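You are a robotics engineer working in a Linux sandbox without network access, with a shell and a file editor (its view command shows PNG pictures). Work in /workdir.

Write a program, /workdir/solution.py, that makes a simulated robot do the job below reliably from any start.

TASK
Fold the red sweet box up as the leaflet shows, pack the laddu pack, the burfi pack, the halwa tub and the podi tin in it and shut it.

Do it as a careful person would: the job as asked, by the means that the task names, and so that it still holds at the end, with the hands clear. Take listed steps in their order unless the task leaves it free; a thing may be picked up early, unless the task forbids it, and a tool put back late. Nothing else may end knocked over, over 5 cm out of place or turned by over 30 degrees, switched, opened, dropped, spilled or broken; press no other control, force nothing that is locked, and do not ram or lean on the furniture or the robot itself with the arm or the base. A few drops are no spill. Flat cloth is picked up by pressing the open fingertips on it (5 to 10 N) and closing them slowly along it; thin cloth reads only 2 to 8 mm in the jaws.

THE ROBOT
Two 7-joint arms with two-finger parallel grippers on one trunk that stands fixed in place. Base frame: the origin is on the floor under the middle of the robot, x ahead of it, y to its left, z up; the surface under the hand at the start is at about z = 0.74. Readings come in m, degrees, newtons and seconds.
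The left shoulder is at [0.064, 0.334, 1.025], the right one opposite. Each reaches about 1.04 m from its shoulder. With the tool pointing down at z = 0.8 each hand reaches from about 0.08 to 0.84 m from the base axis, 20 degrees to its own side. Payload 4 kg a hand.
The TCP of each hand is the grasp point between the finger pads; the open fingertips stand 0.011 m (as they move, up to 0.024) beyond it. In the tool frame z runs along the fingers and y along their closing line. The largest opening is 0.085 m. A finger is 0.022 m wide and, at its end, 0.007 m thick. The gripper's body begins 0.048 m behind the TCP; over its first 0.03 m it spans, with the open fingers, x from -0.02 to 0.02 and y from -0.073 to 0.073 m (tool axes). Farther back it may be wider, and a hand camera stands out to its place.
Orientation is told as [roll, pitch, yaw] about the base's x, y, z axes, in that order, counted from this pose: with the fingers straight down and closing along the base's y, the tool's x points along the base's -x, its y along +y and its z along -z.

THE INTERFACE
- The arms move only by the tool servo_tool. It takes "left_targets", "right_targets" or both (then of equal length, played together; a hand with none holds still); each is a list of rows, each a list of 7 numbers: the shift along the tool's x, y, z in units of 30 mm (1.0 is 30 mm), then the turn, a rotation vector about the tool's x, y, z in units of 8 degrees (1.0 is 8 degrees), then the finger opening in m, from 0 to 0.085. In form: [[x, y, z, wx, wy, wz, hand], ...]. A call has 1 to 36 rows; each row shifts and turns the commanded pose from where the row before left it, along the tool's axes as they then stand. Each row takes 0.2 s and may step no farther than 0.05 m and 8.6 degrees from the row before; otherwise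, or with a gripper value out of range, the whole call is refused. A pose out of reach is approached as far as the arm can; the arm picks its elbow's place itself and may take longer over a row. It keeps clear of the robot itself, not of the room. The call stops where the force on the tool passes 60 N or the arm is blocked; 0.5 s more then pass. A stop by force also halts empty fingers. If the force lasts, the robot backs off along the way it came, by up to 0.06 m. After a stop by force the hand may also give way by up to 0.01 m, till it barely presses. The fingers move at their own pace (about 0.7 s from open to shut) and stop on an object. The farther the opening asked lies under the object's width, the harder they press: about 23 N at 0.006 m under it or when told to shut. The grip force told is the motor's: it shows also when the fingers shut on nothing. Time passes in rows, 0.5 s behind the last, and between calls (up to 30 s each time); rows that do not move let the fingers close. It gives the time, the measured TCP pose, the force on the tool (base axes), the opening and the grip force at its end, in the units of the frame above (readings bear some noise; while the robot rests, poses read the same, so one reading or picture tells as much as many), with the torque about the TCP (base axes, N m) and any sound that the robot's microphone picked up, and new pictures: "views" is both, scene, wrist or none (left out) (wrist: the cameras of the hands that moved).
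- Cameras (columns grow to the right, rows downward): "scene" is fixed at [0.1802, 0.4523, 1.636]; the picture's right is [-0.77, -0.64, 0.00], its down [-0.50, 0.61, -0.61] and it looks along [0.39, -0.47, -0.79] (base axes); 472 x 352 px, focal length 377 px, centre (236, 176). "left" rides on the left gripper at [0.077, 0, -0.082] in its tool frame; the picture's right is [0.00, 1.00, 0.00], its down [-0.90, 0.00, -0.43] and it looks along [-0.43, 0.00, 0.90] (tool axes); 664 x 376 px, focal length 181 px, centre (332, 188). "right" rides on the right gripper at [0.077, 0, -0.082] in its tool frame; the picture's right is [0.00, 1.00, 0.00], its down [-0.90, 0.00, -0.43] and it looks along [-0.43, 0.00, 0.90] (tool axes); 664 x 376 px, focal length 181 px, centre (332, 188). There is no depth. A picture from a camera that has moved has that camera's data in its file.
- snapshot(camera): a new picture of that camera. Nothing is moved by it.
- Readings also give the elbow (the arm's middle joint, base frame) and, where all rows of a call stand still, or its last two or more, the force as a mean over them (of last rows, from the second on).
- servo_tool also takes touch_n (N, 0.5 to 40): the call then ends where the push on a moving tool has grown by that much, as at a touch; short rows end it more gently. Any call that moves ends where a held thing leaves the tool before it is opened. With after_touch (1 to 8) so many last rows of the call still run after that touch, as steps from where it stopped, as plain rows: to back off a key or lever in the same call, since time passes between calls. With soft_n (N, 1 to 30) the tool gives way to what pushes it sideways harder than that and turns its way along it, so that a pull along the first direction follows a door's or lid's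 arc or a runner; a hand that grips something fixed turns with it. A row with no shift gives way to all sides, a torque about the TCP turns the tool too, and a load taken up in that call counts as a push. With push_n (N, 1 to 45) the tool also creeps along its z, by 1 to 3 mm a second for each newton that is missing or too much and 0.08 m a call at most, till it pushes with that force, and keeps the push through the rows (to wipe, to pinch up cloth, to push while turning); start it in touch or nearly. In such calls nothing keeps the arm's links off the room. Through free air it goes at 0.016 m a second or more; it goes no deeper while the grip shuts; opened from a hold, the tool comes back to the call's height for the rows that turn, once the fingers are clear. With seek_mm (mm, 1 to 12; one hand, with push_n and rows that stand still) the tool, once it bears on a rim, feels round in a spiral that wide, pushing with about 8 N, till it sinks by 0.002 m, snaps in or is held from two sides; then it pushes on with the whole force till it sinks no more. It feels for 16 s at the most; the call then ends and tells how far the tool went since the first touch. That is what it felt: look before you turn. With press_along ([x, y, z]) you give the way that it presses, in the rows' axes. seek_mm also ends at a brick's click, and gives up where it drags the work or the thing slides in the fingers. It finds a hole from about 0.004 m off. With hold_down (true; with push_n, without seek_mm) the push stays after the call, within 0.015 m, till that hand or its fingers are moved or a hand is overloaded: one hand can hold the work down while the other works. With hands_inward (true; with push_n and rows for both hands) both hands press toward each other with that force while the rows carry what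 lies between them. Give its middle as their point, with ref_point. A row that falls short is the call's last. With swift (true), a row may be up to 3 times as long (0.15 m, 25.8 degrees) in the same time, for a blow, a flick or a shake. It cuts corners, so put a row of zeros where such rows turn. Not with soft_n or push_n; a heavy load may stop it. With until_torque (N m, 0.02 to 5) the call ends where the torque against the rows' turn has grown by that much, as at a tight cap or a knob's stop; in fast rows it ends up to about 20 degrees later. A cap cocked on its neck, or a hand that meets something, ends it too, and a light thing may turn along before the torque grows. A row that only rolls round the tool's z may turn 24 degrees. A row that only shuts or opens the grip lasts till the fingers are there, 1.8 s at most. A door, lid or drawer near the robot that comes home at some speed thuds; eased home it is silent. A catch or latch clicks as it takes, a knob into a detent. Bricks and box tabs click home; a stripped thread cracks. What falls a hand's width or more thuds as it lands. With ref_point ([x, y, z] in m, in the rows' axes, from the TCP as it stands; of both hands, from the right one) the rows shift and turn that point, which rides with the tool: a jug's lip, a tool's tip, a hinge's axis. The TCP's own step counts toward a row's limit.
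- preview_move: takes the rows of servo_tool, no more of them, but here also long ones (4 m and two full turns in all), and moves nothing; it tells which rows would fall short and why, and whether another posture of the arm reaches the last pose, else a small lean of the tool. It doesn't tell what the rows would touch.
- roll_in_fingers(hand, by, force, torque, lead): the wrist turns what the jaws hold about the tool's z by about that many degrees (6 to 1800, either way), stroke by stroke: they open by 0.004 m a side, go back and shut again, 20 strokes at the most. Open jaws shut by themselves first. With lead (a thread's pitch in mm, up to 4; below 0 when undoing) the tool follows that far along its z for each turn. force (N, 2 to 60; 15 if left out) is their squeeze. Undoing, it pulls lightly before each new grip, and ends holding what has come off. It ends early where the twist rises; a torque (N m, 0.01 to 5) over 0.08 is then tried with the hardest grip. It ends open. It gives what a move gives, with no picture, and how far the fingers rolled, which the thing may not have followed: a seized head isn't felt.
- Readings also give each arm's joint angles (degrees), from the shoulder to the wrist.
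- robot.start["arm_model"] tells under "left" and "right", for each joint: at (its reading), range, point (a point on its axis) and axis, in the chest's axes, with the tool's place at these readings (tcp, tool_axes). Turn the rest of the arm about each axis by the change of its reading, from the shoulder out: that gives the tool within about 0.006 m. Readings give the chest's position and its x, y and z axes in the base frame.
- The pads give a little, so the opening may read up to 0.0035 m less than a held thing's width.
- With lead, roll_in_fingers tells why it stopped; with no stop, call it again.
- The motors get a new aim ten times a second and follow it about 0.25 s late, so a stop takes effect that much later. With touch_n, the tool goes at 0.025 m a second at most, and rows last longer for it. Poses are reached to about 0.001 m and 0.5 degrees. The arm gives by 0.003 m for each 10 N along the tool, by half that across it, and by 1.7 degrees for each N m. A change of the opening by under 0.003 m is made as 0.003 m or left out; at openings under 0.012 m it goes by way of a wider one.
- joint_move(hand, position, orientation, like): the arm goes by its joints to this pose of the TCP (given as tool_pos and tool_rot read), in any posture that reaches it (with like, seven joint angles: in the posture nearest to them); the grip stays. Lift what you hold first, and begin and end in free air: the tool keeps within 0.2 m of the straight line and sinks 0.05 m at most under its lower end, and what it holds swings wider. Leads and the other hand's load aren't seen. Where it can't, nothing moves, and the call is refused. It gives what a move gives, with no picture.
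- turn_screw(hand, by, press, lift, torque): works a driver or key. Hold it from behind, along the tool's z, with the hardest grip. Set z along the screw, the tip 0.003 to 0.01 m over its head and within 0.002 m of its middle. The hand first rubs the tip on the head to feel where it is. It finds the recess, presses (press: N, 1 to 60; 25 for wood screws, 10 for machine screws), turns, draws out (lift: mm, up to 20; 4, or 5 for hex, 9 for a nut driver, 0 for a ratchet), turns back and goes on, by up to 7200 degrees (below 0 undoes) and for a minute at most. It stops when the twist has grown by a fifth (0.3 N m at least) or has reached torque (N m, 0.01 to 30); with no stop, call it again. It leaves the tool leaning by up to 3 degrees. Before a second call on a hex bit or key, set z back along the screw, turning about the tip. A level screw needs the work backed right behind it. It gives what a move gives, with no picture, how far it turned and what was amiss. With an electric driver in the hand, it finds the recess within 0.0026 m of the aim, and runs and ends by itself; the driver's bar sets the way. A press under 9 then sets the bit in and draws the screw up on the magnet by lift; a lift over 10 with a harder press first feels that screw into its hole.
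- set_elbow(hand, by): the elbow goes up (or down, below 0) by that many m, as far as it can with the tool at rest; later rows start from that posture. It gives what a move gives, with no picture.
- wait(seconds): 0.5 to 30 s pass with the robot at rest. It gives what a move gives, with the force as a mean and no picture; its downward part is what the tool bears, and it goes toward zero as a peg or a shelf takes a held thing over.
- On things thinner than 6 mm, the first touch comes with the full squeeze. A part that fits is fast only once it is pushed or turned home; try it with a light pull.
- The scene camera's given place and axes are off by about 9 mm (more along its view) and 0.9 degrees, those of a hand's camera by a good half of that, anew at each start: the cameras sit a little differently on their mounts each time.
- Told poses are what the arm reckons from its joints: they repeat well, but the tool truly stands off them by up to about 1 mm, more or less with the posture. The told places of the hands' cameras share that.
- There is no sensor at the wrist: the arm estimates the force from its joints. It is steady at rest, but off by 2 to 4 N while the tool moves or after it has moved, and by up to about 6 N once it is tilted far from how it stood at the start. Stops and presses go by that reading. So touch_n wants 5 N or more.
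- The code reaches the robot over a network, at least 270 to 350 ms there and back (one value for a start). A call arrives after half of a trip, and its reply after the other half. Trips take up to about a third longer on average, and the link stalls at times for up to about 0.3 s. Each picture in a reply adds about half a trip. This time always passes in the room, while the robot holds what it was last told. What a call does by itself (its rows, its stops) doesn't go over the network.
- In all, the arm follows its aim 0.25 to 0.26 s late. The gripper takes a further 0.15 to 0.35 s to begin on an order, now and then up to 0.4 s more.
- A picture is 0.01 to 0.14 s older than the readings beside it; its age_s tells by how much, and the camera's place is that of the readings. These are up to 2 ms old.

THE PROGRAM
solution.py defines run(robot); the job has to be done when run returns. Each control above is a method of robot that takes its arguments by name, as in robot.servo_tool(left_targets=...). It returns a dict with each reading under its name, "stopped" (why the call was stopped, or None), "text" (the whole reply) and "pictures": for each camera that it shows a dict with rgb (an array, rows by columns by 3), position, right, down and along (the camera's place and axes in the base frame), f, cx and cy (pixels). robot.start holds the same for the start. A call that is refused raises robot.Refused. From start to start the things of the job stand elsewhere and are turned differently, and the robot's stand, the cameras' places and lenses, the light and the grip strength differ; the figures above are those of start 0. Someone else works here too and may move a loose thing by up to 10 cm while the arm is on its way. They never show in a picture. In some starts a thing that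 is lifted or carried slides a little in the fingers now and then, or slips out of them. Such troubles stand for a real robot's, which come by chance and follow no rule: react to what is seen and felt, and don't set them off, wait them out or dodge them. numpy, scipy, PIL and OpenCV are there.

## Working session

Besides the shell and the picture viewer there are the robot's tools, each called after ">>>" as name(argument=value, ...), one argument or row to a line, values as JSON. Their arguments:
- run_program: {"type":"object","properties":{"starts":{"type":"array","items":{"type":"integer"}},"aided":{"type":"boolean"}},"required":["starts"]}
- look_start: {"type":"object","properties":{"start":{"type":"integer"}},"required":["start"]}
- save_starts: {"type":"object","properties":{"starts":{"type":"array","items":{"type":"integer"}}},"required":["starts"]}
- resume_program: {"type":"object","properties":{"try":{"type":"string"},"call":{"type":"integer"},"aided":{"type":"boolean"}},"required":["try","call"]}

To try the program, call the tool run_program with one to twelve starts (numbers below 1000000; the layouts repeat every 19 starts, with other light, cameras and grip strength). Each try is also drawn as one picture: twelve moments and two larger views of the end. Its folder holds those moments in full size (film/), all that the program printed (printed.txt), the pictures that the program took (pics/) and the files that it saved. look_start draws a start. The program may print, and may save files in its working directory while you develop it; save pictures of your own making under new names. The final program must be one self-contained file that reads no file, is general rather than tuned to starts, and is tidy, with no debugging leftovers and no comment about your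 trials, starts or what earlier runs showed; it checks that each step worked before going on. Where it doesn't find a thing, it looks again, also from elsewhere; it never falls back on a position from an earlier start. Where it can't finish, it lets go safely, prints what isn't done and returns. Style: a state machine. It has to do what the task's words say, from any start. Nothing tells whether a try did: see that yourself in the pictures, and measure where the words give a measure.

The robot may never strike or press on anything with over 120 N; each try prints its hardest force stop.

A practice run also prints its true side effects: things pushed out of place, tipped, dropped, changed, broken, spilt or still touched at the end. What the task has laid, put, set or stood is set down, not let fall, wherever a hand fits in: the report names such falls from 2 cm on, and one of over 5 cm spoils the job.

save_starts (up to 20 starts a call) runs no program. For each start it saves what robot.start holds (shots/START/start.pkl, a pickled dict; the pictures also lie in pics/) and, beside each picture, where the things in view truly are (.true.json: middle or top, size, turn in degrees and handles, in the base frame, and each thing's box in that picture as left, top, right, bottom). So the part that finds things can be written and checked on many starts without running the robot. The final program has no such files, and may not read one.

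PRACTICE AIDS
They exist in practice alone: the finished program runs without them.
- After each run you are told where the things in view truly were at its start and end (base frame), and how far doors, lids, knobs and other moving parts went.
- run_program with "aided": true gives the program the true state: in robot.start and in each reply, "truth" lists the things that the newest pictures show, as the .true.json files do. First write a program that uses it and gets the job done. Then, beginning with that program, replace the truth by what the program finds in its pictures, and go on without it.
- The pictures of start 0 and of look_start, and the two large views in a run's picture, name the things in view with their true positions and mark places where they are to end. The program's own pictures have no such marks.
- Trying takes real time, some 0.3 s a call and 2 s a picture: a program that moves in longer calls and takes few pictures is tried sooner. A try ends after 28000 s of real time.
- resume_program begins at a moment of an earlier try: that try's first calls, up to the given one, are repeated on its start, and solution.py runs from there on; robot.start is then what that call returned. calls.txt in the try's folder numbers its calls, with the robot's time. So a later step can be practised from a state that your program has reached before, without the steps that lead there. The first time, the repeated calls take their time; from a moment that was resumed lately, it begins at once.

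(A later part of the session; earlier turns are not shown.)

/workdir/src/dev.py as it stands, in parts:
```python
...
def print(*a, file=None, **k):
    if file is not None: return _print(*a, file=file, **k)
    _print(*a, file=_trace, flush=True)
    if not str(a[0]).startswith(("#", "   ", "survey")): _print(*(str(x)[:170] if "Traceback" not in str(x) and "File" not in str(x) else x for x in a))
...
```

View /workdir/work/sheet.png

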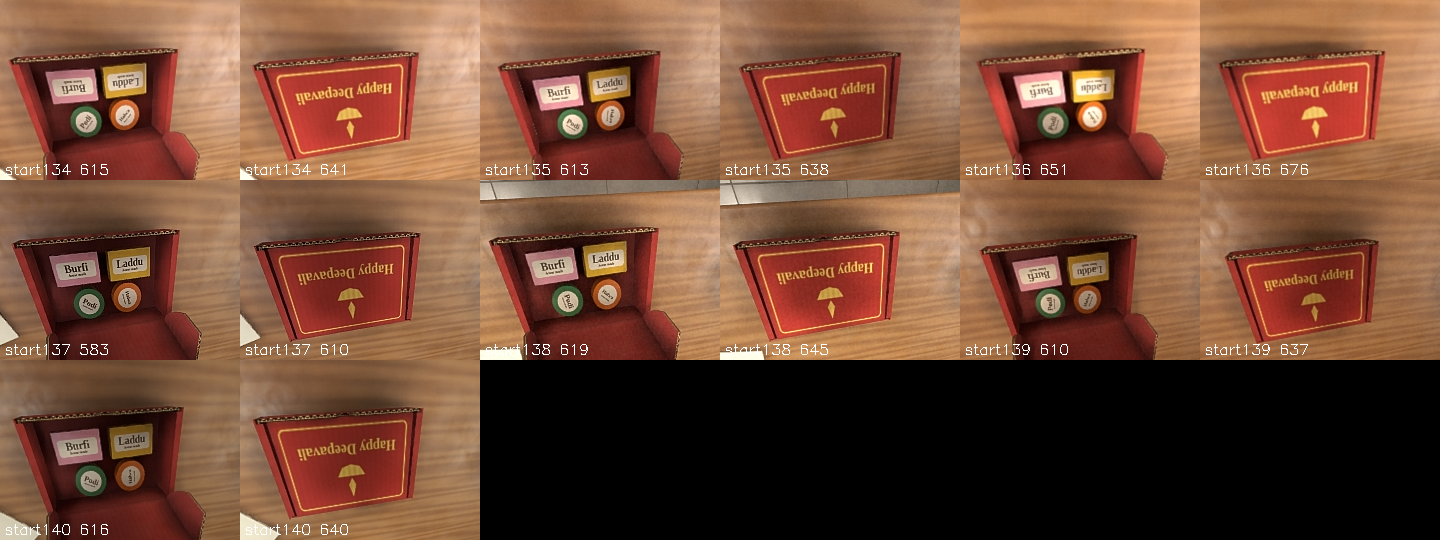

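View /workdir/work/slips.png

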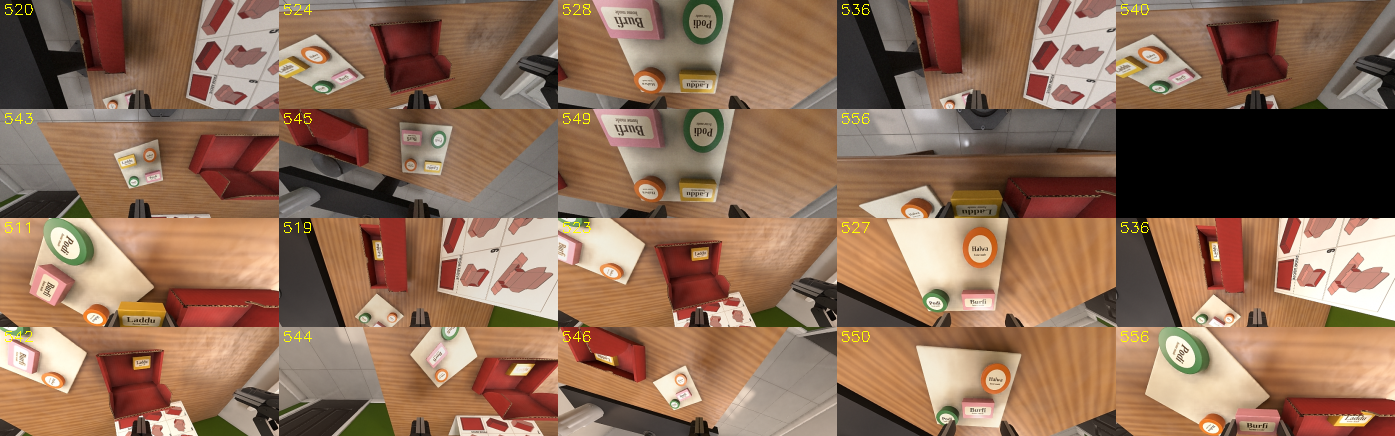

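```bash
cd /workdir; for d in runs/063_start* runs/064_start*; do cmp -s solution.py $d/solution.py || echo "differs $d"; done; grep -n "^import\|^from" solution.py; grep -n -i "open(\|pickle\|truth\|debug\|trial\|run 0\|start [0-9]\|todo\|imwrite" solution.py; grep -n "print(" solution.py; grep -n "^\s*#" solution.py | grep -v -- "-----"; python3 - <<'EOF'
import ast,re
src=open('solution.py').read(); t=ast.parse(src)
names=[n.name for n in ast.walk(t) if isinstance(n,(ast.FunctionDef,ast.ClassDef))]
print("unused:",[n for n in names if len(re.findall(r'\b'+n+r'\b',src))<2 and not n.startswith('__')])
EOF
grep -h Setback runs/06[34]_start*/printed.txt | cut -c1-110 | sort | uniq -c
```

```text
8:import contextlib
9:import itertools
10:import math
11:import re
12:from collections import Counter, namedtuple
13:from functools import partial
15:import cv2
16:import numpy as np
17:from scipy.optimize import least_squares
18:from scipy.spatial.transform import Rotation
697:            numbers = max((numbers + axis * step * k for k in (0, -1, 1)), key=lambda trial: filled(trial, floor))
701:                  key=lambda trial: filled(trial, around[2]))
828:            print("The box is folded, packed and shut.")
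831:            print(f"Giving up: {trouble}. Not done: {', '.join(step.name for step in left)}.")
838:            print(f"Setback in '{name}': {trouble}.")
99:# A waypoint of the point between the fingertips; None keeps the value before. Speed is in mm a row.
300:# Box frame: origin under the middle of the base, u toward the lid, v to the left. All sizes in mm.
301:# The pale cut edge on top of the front wall hides a lip of red on either face.
303:# A panel's outline in the flat blank, the panel that it hangs on, a point of their crease and the way out from it.
614:# Sizes, hue and saturation ranges, the seat in the box, and how deep and with what lean the fingers take it.
729:        # The sweets stand on the diagonals of the square tray.
744:# A step of the leaflet: what it is called, its act, whether it is done, where the box must lie for it,
745:# the angles that its creases may show after it, and whether it may wait for the others when it keeps failing.
unused: []
      1 Setback in 'pack the burfi pack': the right hand was stopped: stopped in row 10 (right hand): the held thing l
      1 Setback in 'pack the halwa tub': the halwa tub is not between the fingers.
      1 Setback in 'pack the laddu pack': the right hand was stopped: stopped in row 12 (right hand): the held thing l
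      1 Setback in 'pack the laddu pack': the right hand was stopped: stopped in row 5 (right hand): the held thing le
      1 Setback in 'pack the podi tin': the podi tin is not between the fingers.
      1 Setback in 'roll the left wall over and latch it': the wall did not come up.
      1 Setback in 'roll the right wall over and latch it': the wall did not come up.
```

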